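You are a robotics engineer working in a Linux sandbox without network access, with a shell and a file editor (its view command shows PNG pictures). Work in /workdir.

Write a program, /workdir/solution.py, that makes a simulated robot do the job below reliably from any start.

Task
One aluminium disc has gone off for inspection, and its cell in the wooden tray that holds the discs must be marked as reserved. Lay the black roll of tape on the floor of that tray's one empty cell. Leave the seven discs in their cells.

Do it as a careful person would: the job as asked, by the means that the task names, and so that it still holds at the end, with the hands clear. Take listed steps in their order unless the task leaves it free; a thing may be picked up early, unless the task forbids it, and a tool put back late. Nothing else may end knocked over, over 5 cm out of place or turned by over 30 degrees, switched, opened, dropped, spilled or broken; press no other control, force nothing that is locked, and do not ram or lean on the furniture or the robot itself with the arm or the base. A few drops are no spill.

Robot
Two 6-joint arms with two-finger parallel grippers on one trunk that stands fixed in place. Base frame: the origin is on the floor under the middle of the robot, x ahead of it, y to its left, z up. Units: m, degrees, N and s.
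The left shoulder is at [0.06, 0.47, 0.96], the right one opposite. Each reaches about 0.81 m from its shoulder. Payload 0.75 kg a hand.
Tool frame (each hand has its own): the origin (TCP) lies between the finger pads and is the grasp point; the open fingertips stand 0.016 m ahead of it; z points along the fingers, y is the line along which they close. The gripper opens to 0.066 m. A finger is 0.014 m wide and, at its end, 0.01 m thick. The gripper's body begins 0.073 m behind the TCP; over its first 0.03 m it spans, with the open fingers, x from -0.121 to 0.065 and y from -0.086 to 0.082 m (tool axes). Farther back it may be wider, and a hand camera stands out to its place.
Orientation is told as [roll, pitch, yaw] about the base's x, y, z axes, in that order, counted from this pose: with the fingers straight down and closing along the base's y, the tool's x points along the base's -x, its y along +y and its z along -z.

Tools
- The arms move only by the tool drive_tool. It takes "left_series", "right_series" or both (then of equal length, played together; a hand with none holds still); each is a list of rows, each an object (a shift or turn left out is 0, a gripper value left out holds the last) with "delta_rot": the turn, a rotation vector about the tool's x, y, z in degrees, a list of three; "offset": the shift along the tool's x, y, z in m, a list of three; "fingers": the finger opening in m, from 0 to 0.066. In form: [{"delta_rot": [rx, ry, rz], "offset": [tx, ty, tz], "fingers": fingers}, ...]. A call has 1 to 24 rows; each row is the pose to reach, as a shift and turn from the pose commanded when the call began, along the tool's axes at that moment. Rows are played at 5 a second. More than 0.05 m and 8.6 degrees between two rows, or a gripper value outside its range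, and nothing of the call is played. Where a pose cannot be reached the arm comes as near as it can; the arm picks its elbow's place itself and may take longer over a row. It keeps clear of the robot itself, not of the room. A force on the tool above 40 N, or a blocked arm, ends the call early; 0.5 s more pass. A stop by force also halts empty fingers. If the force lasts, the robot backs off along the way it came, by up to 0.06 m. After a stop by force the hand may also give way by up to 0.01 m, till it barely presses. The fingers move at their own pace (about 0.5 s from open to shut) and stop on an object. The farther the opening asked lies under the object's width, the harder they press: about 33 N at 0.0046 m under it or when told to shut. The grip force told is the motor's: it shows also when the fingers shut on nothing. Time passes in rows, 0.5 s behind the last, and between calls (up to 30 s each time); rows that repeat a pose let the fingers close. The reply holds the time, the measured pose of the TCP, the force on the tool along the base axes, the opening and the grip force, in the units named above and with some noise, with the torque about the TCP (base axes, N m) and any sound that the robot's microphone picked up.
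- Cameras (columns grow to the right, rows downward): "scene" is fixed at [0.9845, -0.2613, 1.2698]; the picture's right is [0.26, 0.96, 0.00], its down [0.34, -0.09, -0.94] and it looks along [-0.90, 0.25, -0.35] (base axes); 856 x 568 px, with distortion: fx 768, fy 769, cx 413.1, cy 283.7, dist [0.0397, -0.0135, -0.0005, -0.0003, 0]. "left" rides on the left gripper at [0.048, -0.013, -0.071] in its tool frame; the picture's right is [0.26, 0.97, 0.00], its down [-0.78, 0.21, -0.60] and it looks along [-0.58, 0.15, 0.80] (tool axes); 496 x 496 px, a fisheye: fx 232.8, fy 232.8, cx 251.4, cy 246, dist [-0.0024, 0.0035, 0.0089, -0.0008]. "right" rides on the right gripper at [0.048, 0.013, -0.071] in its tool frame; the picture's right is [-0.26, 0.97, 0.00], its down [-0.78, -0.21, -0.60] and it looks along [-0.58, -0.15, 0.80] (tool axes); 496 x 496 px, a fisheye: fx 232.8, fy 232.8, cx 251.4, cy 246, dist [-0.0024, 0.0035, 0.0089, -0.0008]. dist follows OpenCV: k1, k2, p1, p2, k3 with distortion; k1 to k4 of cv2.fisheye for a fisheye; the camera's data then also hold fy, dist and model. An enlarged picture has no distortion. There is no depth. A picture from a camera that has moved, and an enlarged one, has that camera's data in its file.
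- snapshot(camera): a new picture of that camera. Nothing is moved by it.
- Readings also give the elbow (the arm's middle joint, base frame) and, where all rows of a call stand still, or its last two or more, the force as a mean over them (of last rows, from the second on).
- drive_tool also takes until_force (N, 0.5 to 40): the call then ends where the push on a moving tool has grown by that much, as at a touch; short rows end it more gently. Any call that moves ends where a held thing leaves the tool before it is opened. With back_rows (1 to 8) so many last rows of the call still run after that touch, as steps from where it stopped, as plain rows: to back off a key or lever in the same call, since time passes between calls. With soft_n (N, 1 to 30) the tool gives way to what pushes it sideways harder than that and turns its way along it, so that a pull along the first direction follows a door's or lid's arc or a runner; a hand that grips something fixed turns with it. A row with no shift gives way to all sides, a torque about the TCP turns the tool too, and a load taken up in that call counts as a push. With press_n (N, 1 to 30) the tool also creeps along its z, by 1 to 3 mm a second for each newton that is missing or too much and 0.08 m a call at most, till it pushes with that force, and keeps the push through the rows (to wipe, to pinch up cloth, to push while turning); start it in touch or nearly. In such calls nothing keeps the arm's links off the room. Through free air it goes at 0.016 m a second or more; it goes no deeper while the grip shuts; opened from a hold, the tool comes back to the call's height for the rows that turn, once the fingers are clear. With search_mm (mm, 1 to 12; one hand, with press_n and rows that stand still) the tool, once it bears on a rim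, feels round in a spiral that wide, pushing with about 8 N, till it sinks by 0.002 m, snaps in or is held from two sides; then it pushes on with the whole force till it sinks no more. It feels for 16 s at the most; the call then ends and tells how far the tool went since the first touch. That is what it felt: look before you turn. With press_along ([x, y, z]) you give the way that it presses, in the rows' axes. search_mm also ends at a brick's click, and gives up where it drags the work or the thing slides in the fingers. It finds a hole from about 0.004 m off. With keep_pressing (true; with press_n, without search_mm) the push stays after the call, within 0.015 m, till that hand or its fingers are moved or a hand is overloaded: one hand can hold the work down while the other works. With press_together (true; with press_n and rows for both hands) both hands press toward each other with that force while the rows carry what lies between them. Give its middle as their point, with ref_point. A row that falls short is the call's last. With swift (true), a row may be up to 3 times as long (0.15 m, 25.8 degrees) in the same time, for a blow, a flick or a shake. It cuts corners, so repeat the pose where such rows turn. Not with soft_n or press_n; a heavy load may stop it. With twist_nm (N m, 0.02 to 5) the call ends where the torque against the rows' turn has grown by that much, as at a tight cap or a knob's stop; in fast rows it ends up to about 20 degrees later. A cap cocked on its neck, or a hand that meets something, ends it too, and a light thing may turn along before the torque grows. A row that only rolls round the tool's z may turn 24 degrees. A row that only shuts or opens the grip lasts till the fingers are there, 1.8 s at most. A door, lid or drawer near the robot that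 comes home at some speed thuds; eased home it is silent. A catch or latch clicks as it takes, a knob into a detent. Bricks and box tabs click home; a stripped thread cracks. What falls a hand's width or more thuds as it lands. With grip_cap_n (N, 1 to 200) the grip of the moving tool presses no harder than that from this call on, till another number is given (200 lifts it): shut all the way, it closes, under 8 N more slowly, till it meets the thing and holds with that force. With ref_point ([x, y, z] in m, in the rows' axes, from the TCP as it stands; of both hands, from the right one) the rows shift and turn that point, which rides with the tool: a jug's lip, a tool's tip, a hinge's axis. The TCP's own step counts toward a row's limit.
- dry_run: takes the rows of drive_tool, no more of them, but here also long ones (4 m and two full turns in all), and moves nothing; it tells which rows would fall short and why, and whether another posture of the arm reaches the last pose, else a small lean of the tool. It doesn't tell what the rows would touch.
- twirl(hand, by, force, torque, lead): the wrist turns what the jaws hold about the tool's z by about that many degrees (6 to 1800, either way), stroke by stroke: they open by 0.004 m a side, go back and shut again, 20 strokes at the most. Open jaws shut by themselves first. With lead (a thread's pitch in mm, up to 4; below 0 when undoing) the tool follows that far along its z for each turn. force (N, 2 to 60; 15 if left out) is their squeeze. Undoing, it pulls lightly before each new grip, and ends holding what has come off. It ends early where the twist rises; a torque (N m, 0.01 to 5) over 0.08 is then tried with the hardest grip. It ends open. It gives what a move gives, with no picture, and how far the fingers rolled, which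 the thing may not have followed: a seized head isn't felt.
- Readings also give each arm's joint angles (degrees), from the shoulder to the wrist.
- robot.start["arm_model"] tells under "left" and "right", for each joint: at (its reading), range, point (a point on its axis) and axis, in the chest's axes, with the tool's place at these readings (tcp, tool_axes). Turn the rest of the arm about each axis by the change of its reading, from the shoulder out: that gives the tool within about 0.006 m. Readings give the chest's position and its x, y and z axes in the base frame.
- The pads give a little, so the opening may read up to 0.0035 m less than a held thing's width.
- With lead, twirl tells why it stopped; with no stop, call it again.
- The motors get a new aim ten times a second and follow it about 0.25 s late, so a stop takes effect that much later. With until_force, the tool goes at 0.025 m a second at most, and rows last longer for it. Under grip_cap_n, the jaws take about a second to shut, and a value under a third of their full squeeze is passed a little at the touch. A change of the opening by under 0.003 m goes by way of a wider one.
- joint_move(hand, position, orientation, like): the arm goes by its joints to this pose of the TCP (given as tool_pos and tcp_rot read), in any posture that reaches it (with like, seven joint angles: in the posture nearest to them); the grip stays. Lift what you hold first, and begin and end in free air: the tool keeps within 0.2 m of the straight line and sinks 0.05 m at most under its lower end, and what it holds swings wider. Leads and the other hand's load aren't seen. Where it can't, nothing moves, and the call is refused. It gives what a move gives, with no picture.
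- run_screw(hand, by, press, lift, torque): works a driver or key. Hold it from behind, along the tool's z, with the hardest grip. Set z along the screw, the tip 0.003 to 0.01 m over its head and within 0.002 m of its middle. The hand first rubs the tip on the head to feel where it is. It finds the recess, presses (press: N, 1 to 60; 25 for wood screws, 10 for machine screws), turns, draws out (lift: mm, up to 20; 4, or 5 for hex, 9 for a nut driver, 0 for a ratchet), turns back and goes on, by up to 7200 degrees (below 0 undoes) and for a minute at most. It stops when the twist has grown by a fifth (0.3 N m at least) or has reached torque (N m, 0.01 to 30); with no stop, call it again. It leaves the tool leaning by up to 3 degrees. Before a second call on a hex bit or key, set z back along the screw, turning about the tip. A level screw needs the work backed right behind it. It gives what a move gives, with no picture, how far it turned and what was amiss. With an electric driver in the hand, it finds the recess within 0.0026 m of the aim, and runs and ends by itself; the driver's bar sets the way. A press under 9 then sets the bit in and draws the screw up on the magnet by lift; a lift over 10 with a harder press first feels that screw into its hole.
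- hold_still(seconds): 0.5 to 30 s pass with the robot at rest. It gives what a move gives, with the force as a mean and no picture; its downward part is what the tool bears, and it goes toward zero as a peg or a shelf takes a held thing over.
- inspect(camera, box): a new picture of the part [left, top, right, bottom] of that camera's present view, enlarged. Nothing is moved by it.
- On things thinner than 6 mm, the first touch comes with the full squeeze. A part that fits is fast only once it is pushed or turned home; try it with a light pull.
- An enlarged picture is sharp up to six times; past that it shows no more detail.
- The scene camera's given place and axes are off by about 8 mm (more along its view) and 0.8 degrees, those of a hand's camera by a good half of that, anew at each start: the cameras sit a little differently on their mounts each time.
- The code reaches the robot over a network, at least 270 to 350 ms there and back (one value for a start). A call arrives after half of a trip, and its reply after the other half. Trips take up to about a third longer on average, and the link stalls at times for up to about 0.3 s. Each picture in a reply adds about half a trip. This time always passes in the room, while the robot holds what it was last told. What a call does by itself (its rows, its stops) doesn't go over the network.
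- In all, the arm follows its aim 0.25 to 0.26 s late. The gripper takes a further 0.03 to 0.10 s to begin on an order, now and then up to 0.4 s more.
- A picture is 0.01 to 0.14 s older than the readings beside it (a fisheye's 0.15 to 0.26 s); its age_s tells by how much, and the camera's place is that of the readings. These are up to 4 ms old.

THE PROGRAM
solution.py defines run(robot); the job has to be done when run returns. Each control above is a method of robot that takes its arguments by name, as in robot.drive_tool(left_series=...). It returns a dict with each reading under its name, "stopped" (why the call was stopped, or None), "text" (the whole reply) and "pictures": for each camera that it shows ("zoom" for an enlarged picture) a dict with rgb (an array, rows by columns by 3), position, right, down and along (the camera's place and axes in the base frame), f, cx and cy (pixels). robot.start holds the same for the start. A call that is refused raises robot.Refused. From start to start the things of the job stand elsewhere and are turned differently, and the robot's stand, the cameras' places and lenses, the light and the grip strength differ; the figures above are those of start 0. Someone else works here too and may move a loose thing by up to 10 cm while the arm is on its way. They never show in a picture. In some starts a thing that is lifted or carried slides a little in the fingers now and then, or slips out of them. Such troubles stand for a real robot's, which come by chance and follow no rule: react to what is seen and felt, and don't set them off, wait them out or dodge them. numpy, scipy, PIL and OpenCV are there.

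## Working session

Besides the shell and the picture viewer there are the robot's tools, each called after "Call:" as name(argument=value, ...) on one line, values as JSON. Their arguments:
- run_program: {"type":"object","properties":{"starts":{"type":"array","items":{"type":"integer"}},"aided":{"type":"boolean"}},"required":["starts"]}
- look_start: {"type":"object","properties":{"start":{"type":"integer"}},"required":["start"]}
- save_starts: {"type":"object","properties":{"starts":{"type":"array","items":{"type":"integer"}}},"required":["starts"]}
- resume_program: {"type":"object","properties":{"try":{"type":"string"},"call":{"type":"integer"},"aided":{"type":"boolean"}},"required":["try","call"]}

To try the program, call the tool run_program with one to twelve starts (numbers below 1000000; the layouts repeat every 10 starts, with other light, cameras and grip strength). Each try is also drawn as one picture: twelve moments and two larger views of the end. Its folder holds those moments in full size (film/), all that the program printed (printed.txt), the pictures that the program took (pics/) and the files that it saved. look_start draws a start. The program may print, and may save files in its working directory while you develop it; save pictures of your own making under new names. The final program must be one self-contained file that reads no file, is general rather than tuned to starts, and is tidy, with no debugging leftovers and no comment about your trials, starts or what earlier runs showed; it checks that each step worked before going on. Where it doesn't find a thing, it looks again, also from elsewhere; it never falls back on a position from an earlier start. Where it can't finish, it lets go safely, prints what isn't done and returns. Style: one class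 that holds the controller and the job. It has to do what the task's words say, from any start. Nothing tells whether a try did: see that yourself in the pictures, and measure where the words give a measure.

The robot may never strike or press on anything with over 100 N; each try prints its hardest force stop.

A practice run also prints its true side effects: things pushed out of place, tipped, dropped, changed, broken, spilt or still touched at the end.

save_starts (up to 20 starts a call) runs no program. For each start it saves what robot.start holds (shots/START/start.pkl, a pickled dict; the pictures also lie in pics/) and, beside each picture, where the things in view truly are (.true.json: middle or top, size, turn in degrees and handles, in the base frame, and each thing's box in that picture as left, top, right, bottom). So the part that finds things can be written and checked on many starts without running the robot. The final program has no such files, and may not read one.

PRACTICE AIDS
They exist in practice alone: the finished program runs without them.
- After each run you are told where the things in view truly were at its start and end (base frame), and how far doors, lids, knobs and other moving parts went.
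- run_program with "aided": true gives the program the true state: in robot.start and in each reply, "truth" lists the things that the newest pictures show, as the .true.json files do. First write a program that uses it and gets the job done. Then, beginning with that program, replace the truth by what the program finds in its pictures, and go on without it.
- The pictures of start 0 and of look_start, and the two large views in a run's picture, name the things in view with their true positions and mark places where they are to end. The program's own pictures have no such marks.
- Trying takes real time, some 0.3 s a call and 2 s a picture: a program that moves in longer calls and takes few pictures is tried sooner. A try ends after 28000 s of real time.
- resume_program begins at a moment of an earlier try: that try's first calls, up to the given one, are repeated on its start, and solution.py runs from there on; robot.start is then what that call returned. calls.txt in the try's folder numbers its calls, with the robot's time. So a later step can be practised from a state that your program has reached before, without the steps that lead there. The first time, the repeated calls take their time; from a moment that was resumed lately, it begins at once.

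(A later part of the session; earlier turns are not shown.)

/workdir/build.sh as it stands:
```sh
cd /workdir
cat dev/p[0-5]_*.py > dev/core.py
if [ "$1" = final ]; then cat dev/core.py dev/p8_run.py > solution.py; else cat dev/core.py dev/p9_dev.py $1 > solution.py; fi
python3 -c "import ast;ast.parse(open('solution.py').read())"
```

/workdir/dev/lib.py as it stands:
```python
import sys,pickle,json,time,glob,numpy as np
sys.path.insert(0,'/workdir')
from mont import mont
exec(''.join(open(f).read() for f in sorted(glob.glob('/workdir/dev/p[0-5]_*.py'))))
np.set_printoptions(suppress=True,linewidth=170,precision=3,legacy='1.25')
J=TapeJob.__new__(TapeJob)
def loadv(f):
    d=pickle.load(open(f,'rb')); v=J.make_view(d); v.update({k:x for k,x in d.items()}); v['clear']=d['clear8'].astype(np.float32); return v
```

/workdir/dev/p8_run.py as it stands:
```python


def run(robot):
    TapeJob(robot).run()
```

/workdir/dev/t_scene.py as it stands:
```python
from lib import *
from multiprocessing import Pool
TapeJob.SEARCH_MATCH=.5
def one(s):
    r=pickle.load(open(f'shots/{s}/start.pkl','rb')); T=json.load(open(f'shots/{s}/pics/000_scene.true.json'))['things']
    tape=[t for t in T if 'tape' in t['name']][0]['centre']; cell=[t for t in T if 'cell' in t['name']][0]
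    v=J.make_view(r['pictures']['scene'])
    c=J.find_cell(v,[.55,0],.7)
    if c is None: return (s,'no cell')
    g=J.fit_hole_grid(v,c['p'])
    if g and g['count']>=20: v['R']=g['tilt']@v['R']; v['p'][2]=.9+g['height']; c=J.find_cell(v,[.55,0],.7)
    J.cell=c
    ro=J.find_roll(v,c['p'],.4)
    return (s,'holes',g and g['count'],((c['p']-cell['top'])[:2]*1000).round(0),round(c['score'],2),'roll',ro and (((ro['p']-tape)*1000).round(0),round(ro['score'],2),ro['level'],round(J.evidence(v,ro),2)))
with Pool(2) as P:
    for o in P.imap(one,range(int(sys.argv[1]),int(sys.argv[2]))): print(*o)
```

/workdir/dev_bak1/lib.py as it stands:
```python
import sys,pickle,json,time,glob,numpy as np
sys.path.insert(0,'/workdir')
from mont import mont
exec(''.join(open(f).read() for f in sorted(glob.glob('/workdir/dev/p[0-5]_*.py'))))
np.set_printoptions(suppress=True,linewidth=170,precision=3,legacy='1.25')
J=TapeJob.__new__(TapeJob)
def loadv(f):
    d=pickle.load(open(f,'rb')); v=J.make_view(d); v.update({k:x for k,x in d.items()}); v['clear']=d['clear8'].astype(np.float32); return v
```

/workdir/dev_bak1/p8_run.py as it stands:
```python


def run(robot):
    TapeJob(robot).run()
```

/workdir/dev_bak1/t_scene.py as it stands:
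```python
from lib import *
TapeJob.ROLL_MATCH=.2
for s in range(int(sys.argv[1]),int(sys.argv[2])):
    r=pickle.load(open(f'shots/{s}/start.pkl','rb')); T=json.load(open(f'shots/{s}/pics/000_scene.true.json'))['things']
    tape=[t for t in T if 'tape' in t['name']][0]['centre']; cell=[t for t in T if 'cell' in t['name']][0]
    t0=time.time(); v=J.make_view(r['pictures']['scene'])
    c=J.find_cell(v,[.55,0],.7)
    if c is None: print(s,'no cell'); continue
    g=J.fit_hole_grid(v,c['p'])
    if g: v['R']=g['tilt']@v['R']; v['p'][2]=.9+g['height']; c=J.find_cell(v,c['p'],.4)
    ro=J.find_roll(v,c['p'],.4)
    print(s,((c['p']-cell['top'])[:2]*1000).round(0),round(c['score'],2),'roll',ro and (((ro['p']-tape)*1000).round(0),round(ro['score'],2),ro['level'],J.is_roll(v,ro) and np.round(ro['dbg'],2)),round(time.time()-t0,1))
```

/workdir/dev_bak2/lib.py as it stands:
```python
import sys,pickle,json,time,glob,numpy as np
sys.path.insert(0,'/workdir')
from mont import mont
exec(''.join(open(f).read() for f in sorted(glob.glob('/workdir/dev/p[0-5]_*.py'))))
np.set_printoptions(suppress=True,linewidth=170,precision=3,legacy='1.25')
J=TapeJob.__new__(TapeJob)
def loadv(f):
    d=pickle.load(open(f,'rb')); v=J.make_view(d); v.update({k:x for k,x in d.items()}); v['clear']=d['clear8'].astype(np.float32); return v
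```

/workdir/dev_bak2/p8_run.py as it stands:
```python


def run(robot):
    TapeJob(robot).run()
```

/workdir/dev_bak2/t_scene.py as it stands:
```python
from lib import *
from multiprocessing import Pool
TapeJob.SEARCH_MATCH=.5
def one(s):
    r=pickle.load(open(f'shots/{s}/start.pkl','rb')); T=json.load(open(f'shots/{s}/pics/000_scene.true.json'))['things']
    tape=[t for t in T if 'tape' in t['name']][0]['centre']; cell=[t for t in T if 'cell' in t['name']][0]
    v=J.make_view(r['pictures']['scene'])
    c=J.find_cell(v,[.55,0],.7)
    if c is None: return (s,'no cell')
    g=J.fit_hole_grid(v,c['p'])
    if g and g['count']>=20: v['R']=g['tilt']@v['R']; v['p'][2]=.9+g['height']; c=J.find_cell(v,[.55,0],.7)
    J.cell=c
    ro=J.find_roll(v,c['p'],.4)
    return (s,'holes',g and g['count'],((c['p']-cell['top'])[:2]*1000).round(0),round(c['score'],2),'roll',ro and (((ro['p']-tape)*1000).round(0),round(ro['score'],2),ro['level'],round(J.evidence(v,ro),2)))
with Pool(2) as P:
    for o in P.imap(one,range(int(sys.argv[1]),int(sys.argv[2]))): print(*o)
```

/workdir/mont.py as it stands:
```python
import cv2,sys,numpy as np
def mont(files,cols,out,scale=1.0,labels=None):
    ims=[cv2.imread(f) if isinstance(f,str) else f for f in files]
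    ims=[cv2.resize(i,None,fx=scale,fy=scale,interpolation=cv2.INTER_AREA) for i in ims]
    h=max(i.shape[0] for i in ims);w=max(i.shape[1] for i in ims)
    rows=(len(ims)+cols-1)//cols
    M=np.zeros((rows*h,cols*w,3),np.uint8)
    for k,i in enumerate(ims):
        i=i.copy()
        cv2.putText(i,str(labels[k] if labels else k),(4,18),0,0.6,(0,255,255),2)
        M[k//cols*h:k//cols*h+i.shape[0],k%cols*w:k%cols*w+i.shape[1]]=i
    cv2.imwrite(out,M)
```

Call:
run_program(starts=[100,101,102,103,104,105,106,107,108,109])

```text
start 100: the program ran to its end; ended at 121 s after 71 calls; force stops 0; side effects: none; picture: runs/022_start100/film.png
truly, at the start (base frame, m): insulating tape roll middle [0.355, -0.042, 0.909], turned 111.0 degrees; disc tray cell 1 top [0.471, -0.138, 0.928], turned -45.0 degrees; aluminium disc middle [0.554, -0.222, 0.937], turned -45.0 degrees; plywood disc middle [0.511, 0.115, 0.912], turned -45.0 degrees; aluminium disc middle [0.552, -0.057, 0.937], turned -5.0 degrees; aluminium disc middle [0.634, 0.024, 0.937], turned 35.0 degrees; aluminium disc middle [0.636, -0.14, 0.937], turned -5.0 degrees; disc tray middle [0.635, -0.058, 0.92], turned -45.0 degrees; plywood box middle [0.621, 0.218, 0.975], turned -45.0 degrees
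truly, at the end (base frame, m): insulating tape roll middle [0.473, -0.139, 0.937], turned 62.0 degrees; disc tray cell 1 top [0.471, -0.138, 0.928], turned -45.0 degrees; aluminium disc middle [0.554, -0.222, 0.937], turned -45.0 degrees; plywood box middle [0.621, 0.218, 0.975], turned -45.0 degrees
Done: the roll of tape lies on the floor of the empty cell.

start 101: the program ran to its end; ended at 181 s after 109 calls; force stops 0; side effects: none; picture: runs/022_start101/film.png
truly, at the start (base frame, m): insulating tape roll middle [0.399, 0.071, 0.909], turned -53.0 degrees; disc tray cell 1 top [0.555, -0.054, 0.928], turned -45.0 degrees; plywood disc middle [0.595, 0.199, 0.912], turned -45.0 degrees; aluminium disc middle [0.639, -0.138, 0.937], turned -45.0 degrees; aluminium disc middle [0.636, 0.027, 0.937], turned -5.0 degrees
truly, at the end (base frame, m): insulating tape roll middle [0.553, -0.056, 0.937], turned -83.0 degrees; disc tray cell 1 top [0.555, -0.054, 0.928], turned -45.0 degrees
Done: the roll of tape lies on the floor of the empty cell.

start 102: the program ran to its end; ended at 122 s after 75 calls; force stops 0; side effects: none; picture: runs/022_start102/film.png
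truly, at the start (base frame, m): insulating tape roll middle [0.355, -0.003, 0.909], turned -44.0 degrees; disc tray cell 1 top [0.475, -0.134, 0.928], turned -45.0 degrees; aluminium disc middle [0.559, -0.218, 0.937], turned -45.0 degrees; plywood disc middle [0.515, 0.12, 0.912], turned -45.0 degrees; aluminium disc middle [0.556, -0.053, 0.937], turned -5.0 degrees; aluminium disc middle [0.64, -0.136, 0.937], turned -5.0 degrees; aluminium disc middle [0.638, 0.028, 0.937], turned 35.0 degrees; disc tray middle [0.639, -0.054, 0.92], turned -45.0 degrees; plywood box middle [0.625, 0.222, 0.975], turned -45.0 degrees
truly, at the end (base frame, m): insulating tape roll middle [0.478, -0.14, 0.937], turned -98.0 degrees; disc tray cell 1 top [0.475, -0.134, 0.928], turned -45.0 degrees; aluminium disc middle [0.559, -0.218, 0.937], turned -45.0 degrees; plywood box middle [0.625, 0.222, 0.975], turned -45.0 degrees
Done: the roll of tape lies on the floor of the empty cell.

start 103: the program ran to its end; ended at 112 s after 67 calls; force stops 0; side effects: none; picture: runs/022_start103/film.png
truly, at the start (base frame, m): insulating tape roll middle [0.383, -0.001, 0.909], turned -102.0 degrees; disc tray cell 1 top [0.516, -0.093, 0.928], turned -45.0 degrees; plywood disc middle [0.556, 0.161, 0.912], turned -45.0 degrees; aluminium disc middle [0.598, -0.012, 0.937], turned -5.0 degrees; aluminium disc middle [0.6, -0.177, 0.937], turned -45.0 degrees; aluminium disc middle [0.679, 0.069, 0.937], turned 35.0 degrees; disc tray middle [0.68, -0.013, 0.92], turned -45.0 degrees
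truly, at the end (base frame, m): insulating tape roll middle [0.518, -0.098, 0.937], turned -157.0 degrees; disc tray cell 1 top [0.516, -0.093, 0.928], turned -45.0 degrees
Done: the roll of tape lies on the floor of the empty cell.

start 104: the program ran to its end; ended at 116 s after 69 calls; force stops 0; side effects: none; picture: runs/022_start104/film.png
truly, at the start (base frame, m): insulating tape roll middle [0.482, 0.055, 0.909], turned 98.0 degrees; disc tray cell 1 top [0.544, -0.066, 0.928], turned -45.0 degrees; plywood disc middle [0.584, 0.188, 0.912], turned -45.0 degrees; aluminium disc middle [0.627, -0.149, 0.937], turned -45.0 degrees; aluminium disc middle [0.625, 0.016, 0.937], turned -5.0 degrees
truly, at the end (base frame, m): insulating tape roll middle [0.547, -0.07, 0.937], turned 132.0 degrees; disc tray cell 1 top [0.544, -0.066, 0.928], turned -45.0 degrees
Done: the roll of tape lies on the floor of the empty cell.

start 105: the program ran to its end; ended at 121 s after 69 calls; force stops 0; side effects: none; picture: runs/022_start105/film.png
truly, at the start (base frame, m): insulating tape roll middle [0.546, 0.13, 0.909], turned 1.0 degrees; disc tray cell 1 top [0.606, -0.004, 0.928], turned -45.0 degrees; aluminium disc middle [0.689, -0.087, 0.937], turned -45.0 degrees
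truly, at the end (base frame, m): insulating tape roll middle [0.602, -0.008, 0.937], turned -8.0 degrees; disc tray cell 1 top [0.606, -0.004, 0.928], turned -45.0 degrees
Done: the roll of tape lies on the floor of the empty cell.

start 106: the program ran to its end; ended at 179 s after 110 calls; force stops 0; side effects: none; picture: runs/022_start106/film.png
truly, at the start (base frame, m): insulating tape roll middle [0.477, -0.218, 0.909], turned 128.0 degrees; disc tray cell 1 top [0.566, -0.114, 0.928], turned -45.0 degrees; aluminium disc middle [0.65, -0.197, 0.937], turned -45.0 degrees
truly, at the end (base frame, m): insulating tape roll middle [0.564, -0.118, 0.937], turned 91.0 degrees; disc tray cell 1 top [0.566, -0.114, 0.928], turned -45.0 degrees
Done: the roll of tape lies on the floor of the empty cell.

start 107: the program ran to its end; ended at 115 s after 72 calls; force stops 0; side effects: none; picture: runs/022_start107/film.png
truly, at the start (base frame, m): insulating tape roll middle [0.426, -0.005, 0.909], turned -45.0 degrees; disc tray cell 1 top [0.559, -0.121, 0.928], turned -45.0 degrees; plywood disc middle [0.6, 0.133, 0.912], turned -45.0 degrees; aluminium disc middle [0.643, -0.204, 0.937], turned -45.0 degrees; aluminium disc middle [0.641, -0.04, 0.937], turned -5.0 degrees
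truly, at the end (base frame, m): insulating tape roll middle [0.559, -0.124, 0.937], turned -80.0 degrees; disc tray cell 1 top [0.559, -0.121, 0.928], turned -45.0 degrees
Done: the roll of tape lies on the floor of the empty cell.

start 108: the program ran to its end; ended at 126 s after 75 calls; force stops 0; side effects: none; picture: runs/022_start108/film.png
truly, at the start (base frame, m): insulating tape roll middle [0.269, -0.055, 0.909], turned 54.0 degrees; disc tray cell 1 top [0.518, -0.092, 0.928], turned -45.0 degrees; aluminium disc middle [0.601, -0.175, 0.937], turned -45.0 degrees; plywood disc middle [0.558, 0.162, 0.912], turned -45.0 degrees; aluminium disc middle [0.599, -0.011, 0.937], turned -5.0 degrees; aluminium disc middle [0.682, -0.094, 0.937], turned -5.0 degrees; aluminium disc middle [0.68, 0.071, 0.937], turned 35.0 degrees; disc tray middle [0.682, -0.011, 0.92], turned -45.0 degrees; plywood box middle [0.668, 0.264, 0.975], turned -45.0 degrees
truly, at the end (base frame, m): insulating tape roll middle [0.518, -0.091, 0.937], turned 79.0 degrees; disc tray cell 1 top [0.518, -0.092, 0.928], turned -45.0 degrees
Done: the roll of tape lies on the floor of the empty cell.

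start 109: the program ran to its end; ended at 116 s after 73 calls; force stops 0; side effects: none; picture: runs/022_start109/film.png
truly, at the start (base frame, m): insulating tape roll middle [0.327, 0.239, 0.909], turned -58.0 degrees; disc tray cell 1 top [0.481, 0.253, 0.928], turned 0.0 degrees; aluminium disc middle [0.481, 0.368, 0.937], turned 40.0 degrees; plywood disc middle [0.33, 0.461, 0.912], turned 0.0 degrees; aluminium disc middle [0.481, 0.483, 0.937], turned 80.0 degrees; disc tray middle [0.54, 0.426, 0.92], turned 0.0 degrees; plywood box middle [0.335, 0.611, 0.975], turned 0.0 degrees; aluminium disc middle [0.599, 0.368, 0.937], turned 40.0 degrees; aluminium disc middle [0.481, 0.598, 0.937], turned 120.0 degrees; aluminium disc middle [0.599, 0.483, 0.937], turned 80.0 degrees; aluminium disc middle [0.599, 0.253, 0.937], turned 0.0 degrees; aluminium disc middle [0.599, 0.598, 0.937], turned 120.0 degrees; narrow sorting tray middle [0.77, 0.426, 0.927], turned 0.0 degrees
truly, at the end (base frame, m): insulating tape roll middle [0.484, 0.25, 0.937], turned -56.0 degrees; disc tray cell 1 top [0.481, 0.253, 0.928], turned 0.0 degrees; plywood disc middle [0.33, 0.461, 0.912], turned 0.0 degrees; aluminium disc middle [0.481, 0.368, 0.937], turned 40.0 degrees; plywood box middle [0.335, 0.611, 0.975], turned 0.0 degrees; aluminium disc middle [0.481, 0.483, 0.937], turned 80.0 degrees; disc tray middle [0.54, 0.426, 0.92], turned 0.0 degrees; aluminium disc middle [0.481, 0.598, 0.937], turned 120.0 degrees; aluminium disc middle [0.599, 0.368, 0.937], turned 40.0 degrees; aluminium disc middle [0.599, 0.483, 0.937], turned 80.0 degrees; aluminium disc middle [0.599, 0.253, 0.937], turned 0.0 degrees
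Done: the roll of tape lies on the floor of the empty cell.
```

```bash
cd /workdir; cp solution.py final_v1.py; ls runs/022_start101 runs/022_start101/film runs/022_start101/pics | head -70 | tr '\n' ' '; cat > dev/ends.py <<'EOF'
import sys,glob,cv2
sys.path.insert(0,'/workdir')
from mont import mont
ims=[];L=[]
for d in sorted(glob.glob(f'/workdir/runs/{sys.argv[1]}_*')):
    im=cv2.imread(d+'/film.png'); ims.append(im[600:,:640]); L.append(d.split('start')[1])
mont(ims,4,'/workdir/m1.png',.72,L)
EOF
python3 dev/ends.py 022
```

```text
runs/022_start101: calls.txt film film.png pics printed.txt solution.py  runs/022_start101/film: 00_0s.png 01_11s.png 02_28s.png 03_47s.png 04_59s.png 05_74s.png 06_86s.png 07_105s.png 08_119s.png 09_137s.png 10_153s.png 11_181s.png  runs/022_start101/pics: 000_left.json 000_left.png 000_right.json 000_right.png 000_scene.json 000_scene.png 001_scene.json 001_scene.png 005_right.json 005_right.png 006_scene.json 006_scene.png 008_right.json 008_right.png 022_right.json 022_right.png 033_right.json 033_right.png 043_right.json 043_right.png 044_scene.json 044_scene.png 048_right.json 048_right.png 052_right.json 052_right.png 071_right.json 071_right.png 078_right.json 078_right.png 090_right.json 090_right.png 100_scene.json 100_scene.png 109_right.json 109_right.png 127_right.json 127_right.png 128_scene.json 128_scene.png 130_right.json 130_right.png 
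```

View /workdir/m1.png

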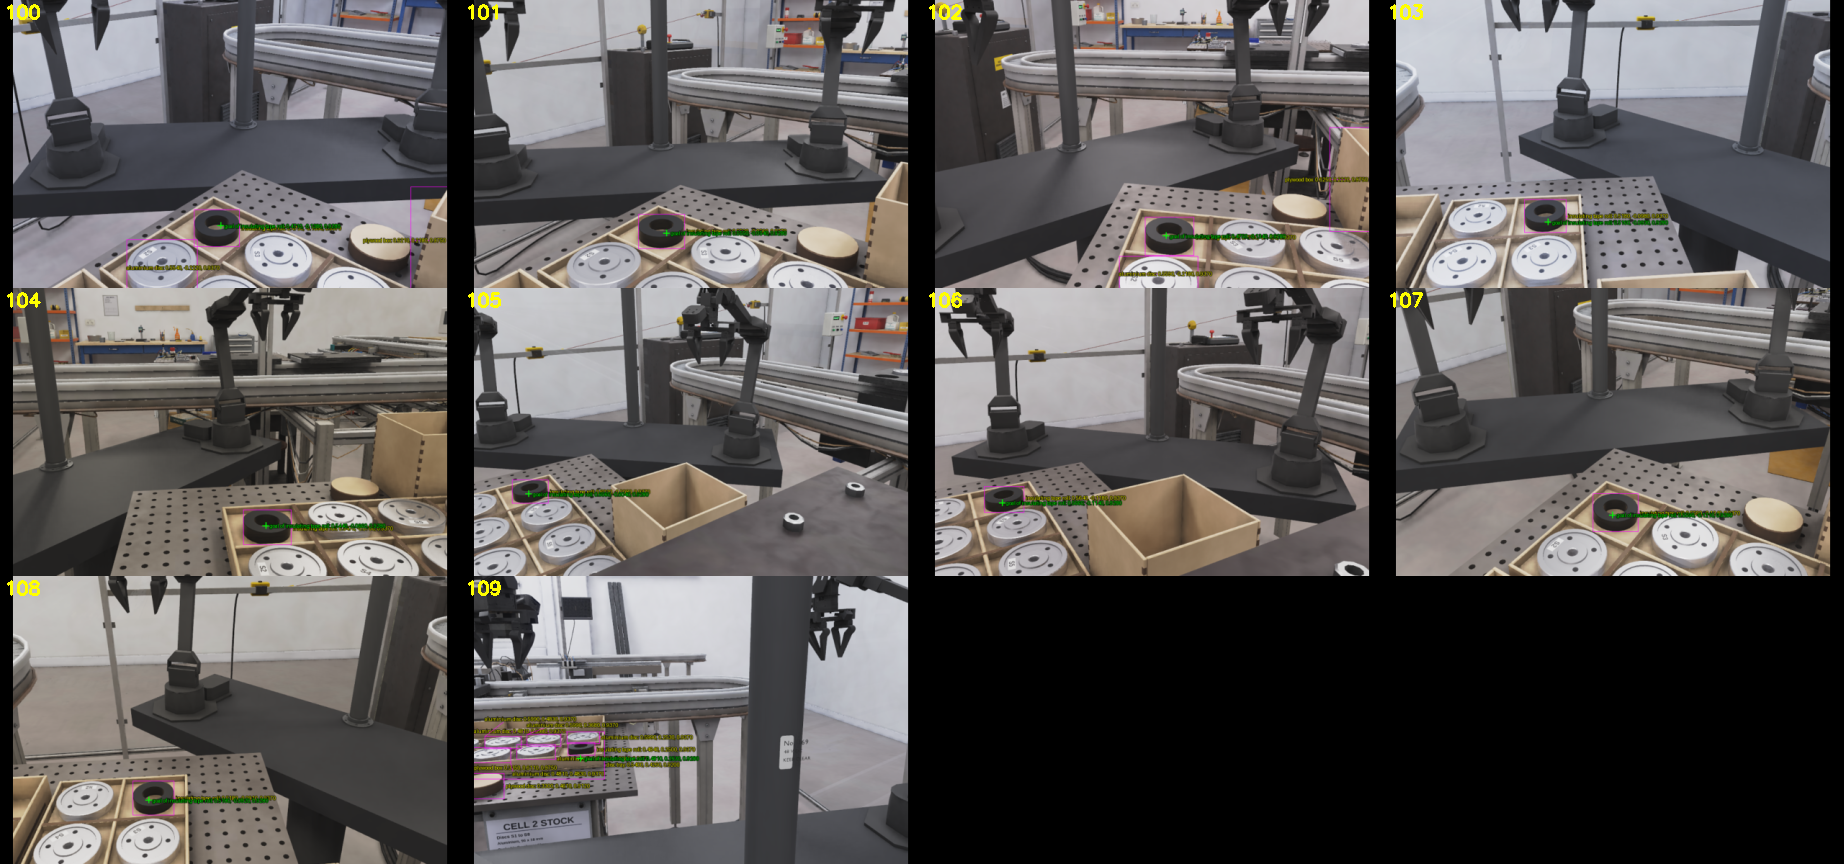

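```bash
cd /workdir; cat > dev/pics.py <<'EOF'
import sys,glob,cv2
sys.path.insert(0,'/workdir')
from mont import mont
ims=[];L=[]
for d in sys.argv[1:]:
    for f in [f for f in sorted(glob.glob(f'/workdir/runs/{d}/pics/*.png')) if 'scene' not in f and '/000_' not in f][1:7]:
        ims.append(cv2.imread(f)[:340]); L.append(d.split('start')[1]+':'+f.split('/')[-1][:3])
mont(ims,6,'/workdir/m1.png',.6,L)
EOF
python3 dev/pics.py 022_start101 022_start106
```

```text
(no output)
```

View /workdir/m1.png

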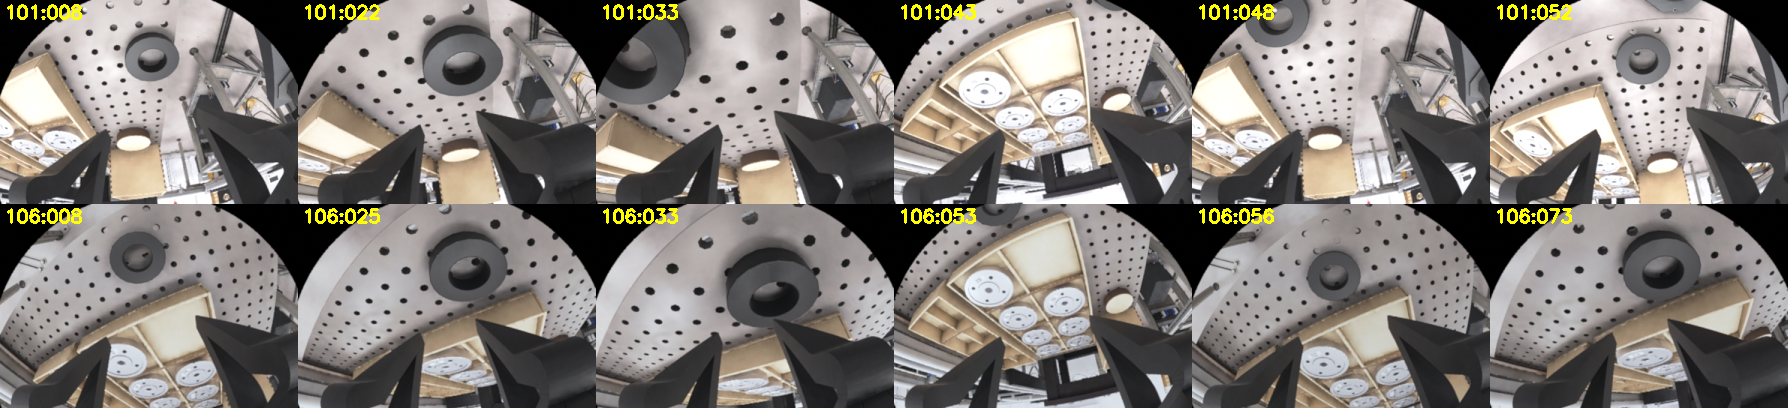

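Call:
save_starts(starts=[200,201,202,203,204,205,206,207,208,209,210,211,212,213,214,215,216,217,218,219])

```text
shots/200: start.pkl, pics/000_scene.true.json, pics/000_right.true.json, pics/000_left.true.json
shots/201: start.pkl, pics/000_scene.true.json, pics/000_right.true.json, pics/000_left.true.json
shots/202: start.pkl, pics/000_scene.true.json, pics/000_right.true.json, pics/000_left.true.json
shots/203: start.pkl, pics/000_scene.true.json, pics/000_right.true.json, pics/000_left.true.json
shots/204: start.pkl, pics/000_scene.true.json, pics/000_right.true.json, pics/000_left.true.json
shots/205: start.pkl, pics/000_scene.true.json, pics/000_right.true.json, pics/000_left.true.json
shots/206: start.pkl, pics/000_scene.true.json, pics/000_right.true.json, pics/000_left.true.json
shots/207: start.pkl, pics/000_scene.true.json, pics/000_right.true.json, pics/000_left.true.json
shots/208: start.pkl, pics/000_scene.true.json, pics/000_right.true.json, pics/000_left.true.json
shots/209: start.pkl, pics/000_scene.true.json, pics/000_right.true.json, pics/000_left.true.json
shots/210: start.pkl, pics/000_scene.true.json, pics/000_right.true.json, pics/000_left.true.json
shots/211: start.pkl, pics/000_scene.true.json, pics/000_right.true.json, pics/000_left.true.json
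shots/212: start.pkl, pics/000_scene.true.json, pics/000_right.true.json, pics/000_left.true.json
shots/213: start.pkl, pics/000_scene.true.json, pics/000_right.true.json, pics/000_left.true.json
shots/214: start.pkl, pics/000_scene.true.json, pics/000_right.true.json, pics/000_left.true.json
shots/215: start.pkl, pics/000_scene.true.json, pics/000_right.true.json, pics/000_left.true.json
shots/216: start.pkl, pics/000_scene.true.json, pics/000_right.true.json, pics/000_left.true.json
shots/217: start.pkl, pics/000_scene.true.json, pics/000_right.true.json, pics/000_left.true.json
shots/218: start.pkl, pics/000_scene.true.json, pics/000_right.true.json, pics/000_left.true.json
shots/219: start.pkl, pics/000_scene.true.json, pics/000_right.true.json, pics/000_left.true.json
```

Call:
save_starts(starts=[220,221,222,223,224,225,226,227,228,229,230,231,232,233,234,235,236,237,238,239])

```text
shots/220: start.pkl, pics/000_scene.true.json, pics/000_right.true.json, pics/000_left.true.json
shots/221: start.pkl, pics/000_scene.true.json, pics/000_right.true.json, pics/000_left.true.json
shots/222: start.pkl, pics/000_scene.true.json, pics/000_right.true.json, pics/000_left.true.json
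shots/223: start.pkl, pics/000_scene.true.json, pics/000_right.true.json, pics/000_left.true.json
shots/224: start.pkl, pics/000_scene.true.json, pics/000_right.true.json, pics/000_left.true.json
shots/225: start.pkl, pics/000_scene.true.json, pics/000_right.true.json, pics/000_left.true.json
shots/226: start.pkl, pics/000_scene.true.json, pics/000_right.true.json, pics/000_left.true.json
shots/227: start.pkl, pics/000_scene.true.json, pics/000_right.true.json, pics/000_left.true.json
shots/228: start.pkl, pics/000_scene.true.json, pics/000_right.true.json, pics/000_left.true.json
shots/229: start.pkl, pics/000_scene.true.json, pics/000_right.true.json, pics/000_left.true.json
shots/230: start.pkl, pics/000_scene.true.json, pics/000_right.true.json, pics/000_left.true.json
shots/231: start.pkl, pics/000_scene.true.json, pics/000_right.true.json, pics/000_left.true.json
shots/232: start.pkl, pics/000_scene.true.json, pics/000_right.true.json, pics/000_left.true.json
shots/233: start.pkl, pics/000_scene.true.json, pics/000_right.true.json, pics/000_left.true.json
shots/234: start.pkl, pics/000_scene.true.json, pics/000_right.true.json, pics/000_left.true.json
shots/235: start.pkl, pics/000_scene.true.json, pics/000_right.true.json, pics/000_left.true.json
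shots/236: start.pkl, pics/000_scene.true.json, pics/000_right.true.json, pics/000_left.true.json
shots/237: start.pkl, pics/000_scene.true.json, pics/000_right.true.json, pics/000_left.true.json
shots/238: start.pkl, pics/000_scene.true.json, pics/000_right.true.json, pics/000_left.true.json
shots/239: start.pkl, pics/000_scene.true.json, pics/000_right.true.json, pics/000_left.true.json
```

Call:
save_starts(starts=[240,241,242,243,244,245,246,247,248,249,250,251,252,253,254,255,256,257,258,259])

```text
shots/240: start.pkl, pics/000_scene.true.json, pics/000_right.true.json, pics/000_left.true.json
shots/241: start.pkl, pics/000_scene.true.json, pics/000_right.true.json, pics/000_left.true.json
shots/242: start.pkl, pics/000_scene.true.json, pics/000_right.true.json, pics/000_left.true.json
shots/243: start.pkl, pics/000_scene.true.json, pics/000_right.true.json, pics/000_left.true.json
shots/244: start.pkl, pics/000_scene.true.json, pics/000_right.true.json, pics/000_left.true.json
shots/245: start.pkl, pics/000_scene.true.json, pics/000_right.true.json, pics/000_left.true.json
shots/246: start.pkl, pics/000_scene.true.json, pics/000_right.true.json, pics/000_left.true.json
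shots/247: start.pkl, pics/000_scene.true.json, pics/000_right.true.json, pics/000_left.true.json
shots/248: start.pkl, pics/000_scene.true.json, pics/000_right.true.json, pics/000_left.true.json
shots/249: start.pkl, pics/000_scene.true.json, pics/000_right.true.json, pics/000_left.true.json
shots/250: start.pkl, pics/000_scene.true.json, pics/000_right.true.json, pics/000_left.true.json
shots/251: start.pkl, pics/000_scene.true.json, pics/000_right.true.json, pics/000_left.true.json
shots/252: start.pkl, pics/000_scene.true.json, pics/000_right.true.json, pics/000_left.true.json
shots/253: start.pkl, pics/000_scene.true.json, pics/000_right.true.json, pics/000_left.true.json
shots/254: start.pkl, pics/000_scene.true.json, pics/000_right.true.json, pics/000_left.true.json
shots/255: start.pkl, pics/000_scene.true.json, pics/000_right.true.json, pics/000_left.true.json
shots/256: start.pkl, pics/000_scene.true.json, pics/000_right.true.json, pics/000_left.true.json
shots/257: start.pkl, pics/000_scene.true.json, pics/000_right.true.json, pics/000_left.true.json
shots/258: start.pkl, pics/000_scene.true.json, pics/000_right.true.json, pics/000_left.true.json
shots/259: start.pkl, pics/000_scene.true.json, pics/000_right.true.json, pics/000_left.true.json
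```

```bash
cd /workdir; sed -i 's/^TapeJob.SEARCH_MATCH=.5/pass/' dev/t_scene.py; OMP_NUM_THREADS=1 timeout 570 python3 dev/t_scene.py 200 260 2>&1 | sed 's/array//' | cut -c1-110
```

```text
200 holes 34 [-2. -4.] 1.0 roll (([-2., -3.,  0.]), 0.86, True, 1.06)
201 holes 44 [-2. -1.] 1.0 roll None
202 holes 32 [  6. -10.] 1.0 roll (([  3., -11.,   0.]), 0.78, True, 0.98)
203 holes 43 [10. -2.] 1.0 roll (([ 7., -0.,  0.]), 0.81, True, 1.01)
204 holes 68 [-1.  6.] 1.0 roll (([-2.,  8.,  0.]), 0.74, True, 0.94)
205 holes 80 [ 7. -2.] 1.0 roll (([ 3., -1.,  0.]), 0.89, True, 1.09)
206 holes 76 [-5. -5.] 1.0 roll (([-7., -1.,  0.]), 0.82, True, 0.98)
207 holes 51 [ 5. -1.] 1.0 roll None
208 holes 65 [ 7. 10.] 1.0 roll (([ 6., 15.,  0.]), 0.73, True, 0.86)
209 holes 40 [8. 5.] 1.0 roll (([11.,  5.,  0.]), 0.72, True, 0.9)
210 holes 30 [6. 0.] 1.0 roll (([5., 0., 0.]), 0.83, True, 1.03)
211 holes 47 [ -2. -13.] 1.0 roll (([  1., -19.,   4.]), 0.61, False, 0.74)
212 holes 43 [-21.   1.] 1.0 roll (([-22.,   3.,   0.]), 0.8, True, 1.0)
213 holes 42 [ 7. -1.] 1.0 roll None
214 holes 52 [ 4. -4.] 1.0 roll (([ 2., -4.,  0.]), 0.73, True, 0.93)
215 holes 78 [ 7. -7.] 1.0 roll (([ 4., -4.,  0.]), 0.8, True, 0.94)
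216 holes 76 [-5. -3.] 1.0 roll (([-6., -2.,  0.]), 0.66, True, 0.86)
217 holes 48 [7. 3.] 1.0 roll (([7., 2., 0.]), 0.79, True, 0.99)
218 holes 71 [-4.  3.] 0.9 roll (([-5.,  5.,  0.]), 0.73, True, 0.88)
219 no cell
220 holes 31 [-1. -2.] 1.0 roll (([-2., -0.,  0.]), 0.67, True, 0.76)
221 holes 54 [-5. -1.] 1.0 roll (([-5.,  1.,  0.]), 0.81, True, 1.01)
222 no cell
223 holes 63 [-12.  -1.] 1.0 roll (([-12.,   1.,   0.]), 0.85, True, 1.05)
224 holes 79 [15. -2.] 1.0 roll (([27., 35., 28.]), 0.77, False, 0.97)
225 holes 72 [-4. -3.] 1.0 roll (([  7., -55.,  28.]), 0.55, False, 0.65)
226 holes 73 [ 3. -4.] 1.0 roll (([ 2., -2.,  0.]), 0.69, True, 0.89)
227 holes 33 [8. 2.] 1.0 roll (([ 8.,  3., -1.]), 0.65, False, 0.83)
228 holes 73 [ 7. -5.] 1.0 roll (([ 7., -3.,  0.]), 0.76, True, 0.86)
229 holes 43 [12. 14.] 1.0 roll (([10., 15.,  0.]), 0.79, True, 0.99)
230 holes 66 [ -1. -10.] 1.0 roll (([ 2., -7.,  0.]), 0.8, True, 1.0)
231 holes 42 [ 9. -7.] 1.0 roll (([ 25., -20.,  11.]), 0.59, False, 0.73)
232 holes 65 [-3. -8.] 1.0 roll (([-0., -4.,  0.]), 0.87, True, 1.07)
233 holes 49 [ 2. -1.] 1.0 roll (([-1., -1.,  0.]), 0.83, True, 1.03)
234 holes 72 [ 7. -6.] 1.0 roll (([ 4., -4.,  0.]), 0.82, True, 1.02)
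235 holes 67 [ 6. -5.] 1.0 roll (([ 2., -3.,  0.]), 0.85, True, 1.04)
236 holes 85 [-4.  9.] 1.0 roll (([-6., 13.,  0.]), 0.88, True, 1.05)
237 holes 34 [ 22. -11.] 1.0 roll (([21., -9., -1.]), 0.63, False, 0.83)
238 holes 62 [-5. -1.] 1.0 roll (([-6., -0.,  0.]), 0.71, True, 0.91)
239 holes 45 [28.  0.] 1.0 roll (([26., -2.,  0.]), 0.81, True, 1.01)
240 holes 37 [ 7. -8.] 1.0 roll (([ 6., -5.,  0.]), 0.83, True, 0.98)
241 holes 34 [  2. -18.] 1.0 roll None
242 holes 34 [-1. -2.] 1.0 roll (([-3., -2.,  0.]), 0.82, True, 1.02)
243 holes 69 [3. 4.] 1.0 roll (([1., 7., 0.]), 0.83, True, 1.0)
244 holes 68 [-4.  4.] 1.0 roll (([-6.,  4.,  0.]), 0.88, True, 1.08)
245 holes 77 [-1.  0.] 1.0 roll None
246 holes 84 [ 0. -5.] 1.0 roll (([-2., -1.,  0.]), 0.82, True, 1.02)
247 holes 54 [ -3. -10.] 1.0 roll (([-3., -8.,  0.]), 0.82, True, 1.02)
248 holes 74 [5. 3.] 1.0 roll (([4., 5., 0.]), 0.75, True, 0.92)
249 holes 51 [3. 1.] 1.0 roll (([1., 1., 0.]), 0.78, True, 0.98)
250 holes 36 [-6.  6.] 1.0 roll None
251 holes 39 [ 2. -2.] 1.0 roll (([-4., -2., -4.]), 0.7, False, 0.9)
252 holes 40 [-0. -1.] 1.0 roll (([-3., -1.,  0.]), 0.74, True, 0.94)
253 holes 59 [-1. -9.] 1.0 roll None
254 holes 65 [ 3. -1.] 1.0 roll None
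255 holes 60 [8. 9.] 1.0 roll (([ 6., 10.,  0.]), 0.74, True, 0.94)
256 holes 104 [-8. -5.] 1.0 roll (([-7., -1.,  0.]), 0.7, True, 0.86)
257 holes 62 [ 2. -5.] 1.0 roll (([ 2., -4.,  0.]), 0.72, True, 0.9)
258 holes 78 [  6. -10.] 1.0 roll (([  5., -11.,   0.]), 0.76, True, 0.9)
259 holes 54 [ 1. -3.] 1.0 roll (([-2., -1.,  0.]), 0.82, True, 0.93)
```

```bash
cd /workdir; python3 - <<'EOF'
import cv2
from mont import mont
mont([cv2.imread(f'shots/{s}/pics/000_scene.png') for s in (219,222)],2,'m1.png',1,['219','222'])
EOF
sh build.sh
```

```text
(no output)
```

View /workdir/m1.png

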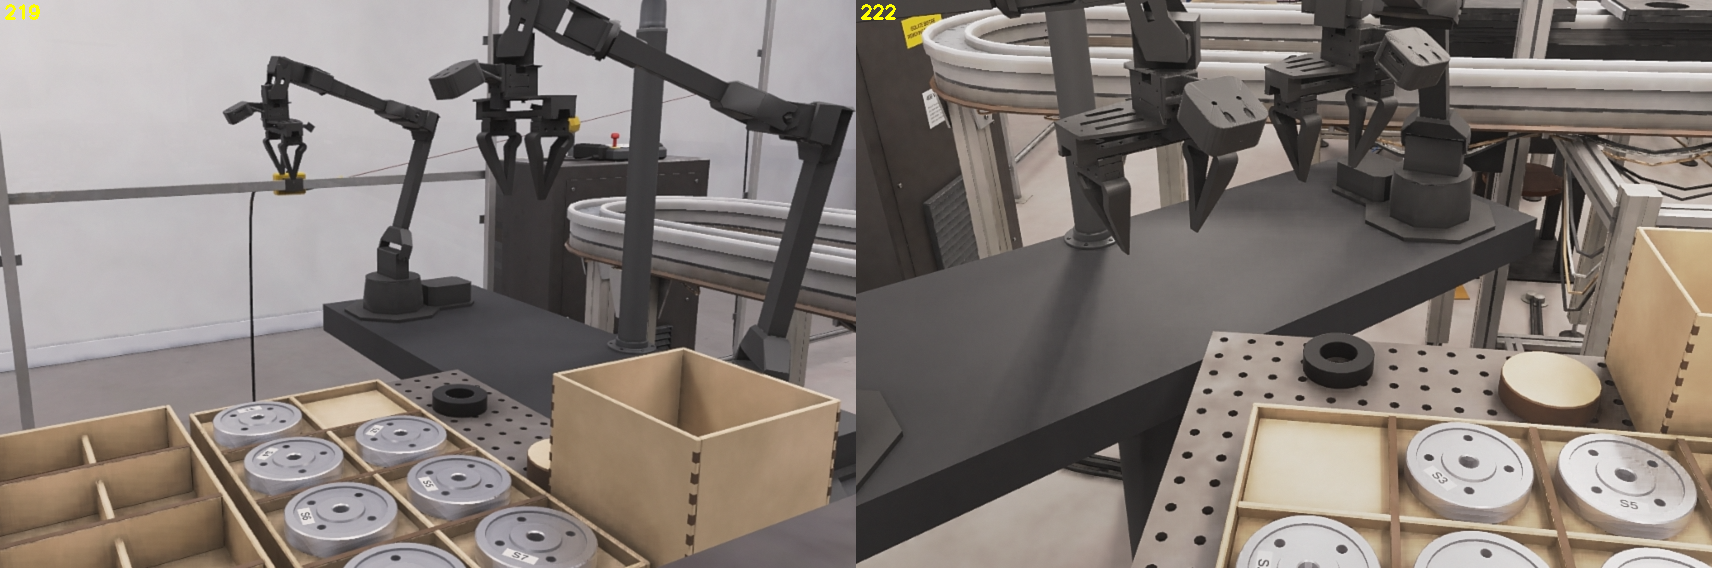

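Call:
run_program(starts=[219,222,225,224,245,254], aided=true)

```text
start 219: the program ran to its end; ended at 116 s after 75 calls; force stops 0; side effects: none; picture: runs/026_start219/film.png
truly, at the start (base frame, m): insulating tape roll middle [0.327, 0.239, 0.909], turned -58.0 degrees; disc tray cell 1 top [0.481, 0.253, 0.928], turned 0.0 degrees; plywood disc middle [0.33, 0.461, 0.912], turned 0.0 degrees; aluminium disc middle [0.481, 0.368, 0.937], turned 40.0 degrees; aluminium disc middle [0.481, 0.483, 0.937], turned 80.0 degrees; plywood box middle [0.335, 0.611, 0.975], turned 0.0 degrees; disc tray middle [0.54, 0.426, 0.92], turned 0.0 degrees; aluminium disc middle [0.599, 0.253, 0.937], turned 0.0 degrees; aluminium disc middle [0.599, 0.368, 0.937], turned 40.0 degrees; aluminium disc middle [0.481, 0.598, 0.937], turned 120.0 degrees; aluminium disc middle [0.599, 0.483, 0.937], turned 80.0 degrees
truly, at the end (base frame, m): insulating tape roll middle [0.483, 0.252, 0.937], turned -43.0 degrees; disc tray cell 1 top [0.481, 0.253, 0.928], turned 0.0 degrees; plywood disc middle [0.33, 0.461, 0.912], turned 0.0 degrees; aluminium disc middle [0.481, 0.368, 0.937], turned 40.0 degrees; plywood box middle [0.335, 0.611, 0.975], turned 0.0 degrees; aluminium disc middle [0.481, 0.483, 0.937], turned 80.0 degrees; disc tray middle [0.54, 0.426, 0.92], turned 0.0 degrees; aluminium disc middle [0.481, 0.598, 0.937], turned 120.0 degrees; aluminium disc middle [0.599, 0.368, 0.937], turned 40.0 degrees; aluminium disc middle [0.599, 0.483, 0.937], turned 80.0 degrees; aluminium disc middle [0.599, 0.253, 0.937], turned 0.0 degrees
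PLAN ('left', 'sc', 0.98, 'lean', -0.0, 'side', -1.0, 'swing | PICK True 0.0166 | LAY True 0.0165 | Done: the roll of tape lies on the floor of the empty cell.

start 222: the program ran to its end; ended at 184 s after 76 calls; force stops 0; side effects: ply box tipped; tape roll on the floor; ply disc was pushed out of place; ply box was pushed out of place; ply box is still touched; picture: runs/026_start222/film.png
truly, at the start (base frame, m): insulating tape roll middle [0.355, -0.003, 0.909], turned -44.0 degrees; disc tray cell 1 top [0.475, -0.134, 0.928], turned -45.0 degrees; aluminium disc middle [0.559, -0.218, 0.937], turned -45.0 degrees; plywood disc middle [0.515, 0.12, 0.912], turned -45.0 degrees; aluminium disc middle [0.556, -0.053, 0.937], turned -5.0 degrees; aluminium disc middle [0.64, -0.136, 0.937], turned -5.0 degrees; aluminium disc middle [0.638, 0.028, 0.937], turned 35.0 degrees; disc tray middle [0.639, -0.054, 0.92], turned -45.0 degrees; plywood box middle [0.625, 0.222, 0.975], turned -45.0 degrees
truly, at the end (base frame, m): insulating tape roll middle [0.281, 0.012, 0.009], turned -5.0 degrees; disc tray cell 1 top [0.475, -0.134, 0.928], turned -45.0 degrees; aluminium disc middle [0.559, -0.218, 0.937], turned -45.0 degrees; plywood box middle [0.239, 0.109, 0.879], turned -128.0 degrees
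PLAN ('left', 'sc', -0.33, 'lean', 50.0, 'side', 1.0, 'swing | PICK False 0.0405 | Not done: the roll of tape is not laid in the empty cell (th

start 225: the program ran to its end; ended at 503 s after 288 calls; force stops 0; side effects: none; picture: runs/026_start225/film.png
truly, at the start (base frame, m): insulating tape roll middle [0.546, 0.13, 0.909], turned 1.0 degrees; disc tray cell 1 top [0.606, -0.004, 0.928], turned -45.0 degrees; plywood disc middle [0.646, 0.25, 0.912], turned -45.0 degrees; aluminium disc middle [0.687, 0.078, 0.937], turned -5.0 degrees
truly, at the end (base frame, m): insulating tape roll middle [0.597, -0.006, 0.937], turned -3.0 degrees; disc tray cell 1 top [0.606, -0.004, 0.928], turned -45.0 degrees
PLAN ('left', 'sc', 0.53, 'lean', 45.0, 'side', -1.0, 'swing | PICK True 0.0197 | LAY False 0.0 | PLAN ('left', 'sc', 0.48, 'lean', 50.0, 'side', 1.0, 'swing' | PICK True 0.0196 | LAY False 0.0 | PLAN ('left', 'sc', 0.39, 'lean', 45.0, 'side', -1.0, 'swing | PICK True 0.0196 | LAY False 0.0001 | PLAN ('left', 'sc', 0.27, 'lean', 50.0, 'side', -1.0, 'swing | PICK False 0.0402 | PLAN ('left', 'sc', 0.22, 'lean', 45.0, 'side', -1.0, 'swing | PICK True 0.0186 | LAY False 0.0 | PLAN ('left', 'sc', -0.48, 'lean', 50.0, 'side', -1.0, 'swin | PICK True 0.0231 | LAY True 0.0216 | Done: the roll of tape lies on the floor of the empty cell.

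start 224: the program ran to its end; ended at 114 s after 69 calls; force stops 0; side effects: none; picture: runs/026_start224/film.png
truly, at the start (base frame, m): insulating tape roll middle [0.482, 0.055, 0.909], turned 98.0 degrees; disc tray cell 1 top [0.544, -0.066, 0.928], turned -45.0 degrees; plywood disc middle [0.584, 0.188, 0.912], turned -45.0 degrees; aluminium disc middle [0.627, -0.149, 0.937], turned -45.0 degrees; aluminium disc middle [0.625, 0.016, 0.937], turned -5.0 degrees
truly, at the end (base frame, m): insulating tape roll middle [0.54, -0.067, 0.937], turned 110.0 degrees; disc tray cell 1 top [0.544, -0.066, 0.928], turned -45.0 degrees
PLAN ('right', 'sc', 0.67, 'lean', 40.0, 'side', 1.0, 'swing | PICK True 0.0193 | LAY True 0.0191 | Done: the roll of tape lies on the floor of the empty cell.

start 245: the program ran to its end; ended at 123 s after 73 calls; force stops 0; side effects: none; picture: runs/026_start245/film.png
truly, at the start (base frame, m): insulating tape roll middle [0.546, 0.13, 0.909], turned 1.0 degrees; disc tray cell 1 top [0.606, -0.004, 0.928], turned -45.0 degrees; aluminium disc middle [0.689, -0.087, 0.937], turned -45.0 degrees
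truly, at the end (base frame, m): insulating tape roll middle [0.602, -0.009, 0.937], turned -10.0 degrees; disc tray cell 1 top [0.606, -0.004, 0.928], turned -45.0 degrees
PLAN ('left', 'sc', 0.52, 'lean', 50.0, 'side', -1.0, 'swing | PICK True 0.0203 | LAY True 0.0201 | Done: the roll of tape lies on the floor of the empty cell.

start 254: the program ran to its end; ended at 115 s after 70 calls; force stops 0; side effects: none; picture: runs/026_start254/film.png
truly, at the start (base frame, m): insulating tape roll middle [0.482, 0.055, 0.909], turned 98.0 degrees; disc tray cell 1 top [0.544, -0.066, 0.928], turned -45.0 degrees; plywood disc middle [0.584, 0.188, 0.912], turned -45.0 degrees; aluminium disc middle [0.625, 0.016, 0.937], turned -5.0 degrees; aluminium disc middle [0.627, -0.149, 0.937], turned -45.0 degrees
truly, at the end (base frame, m): insulating tape roll middle [0.539, -0.065, 0.937], turned 110.0 degrees; disc tray cell 1 top [0.544, -0.066, 0.928], turned -45.0 degrees
PLAN ('right', 'sc', 0.67, 'lean', 40.0, 'side', 1.0, 'swing | PICK True 0.019 | LAY True 0.0188 | Done: the roll of tape lies on the floor of the empty cell.
```

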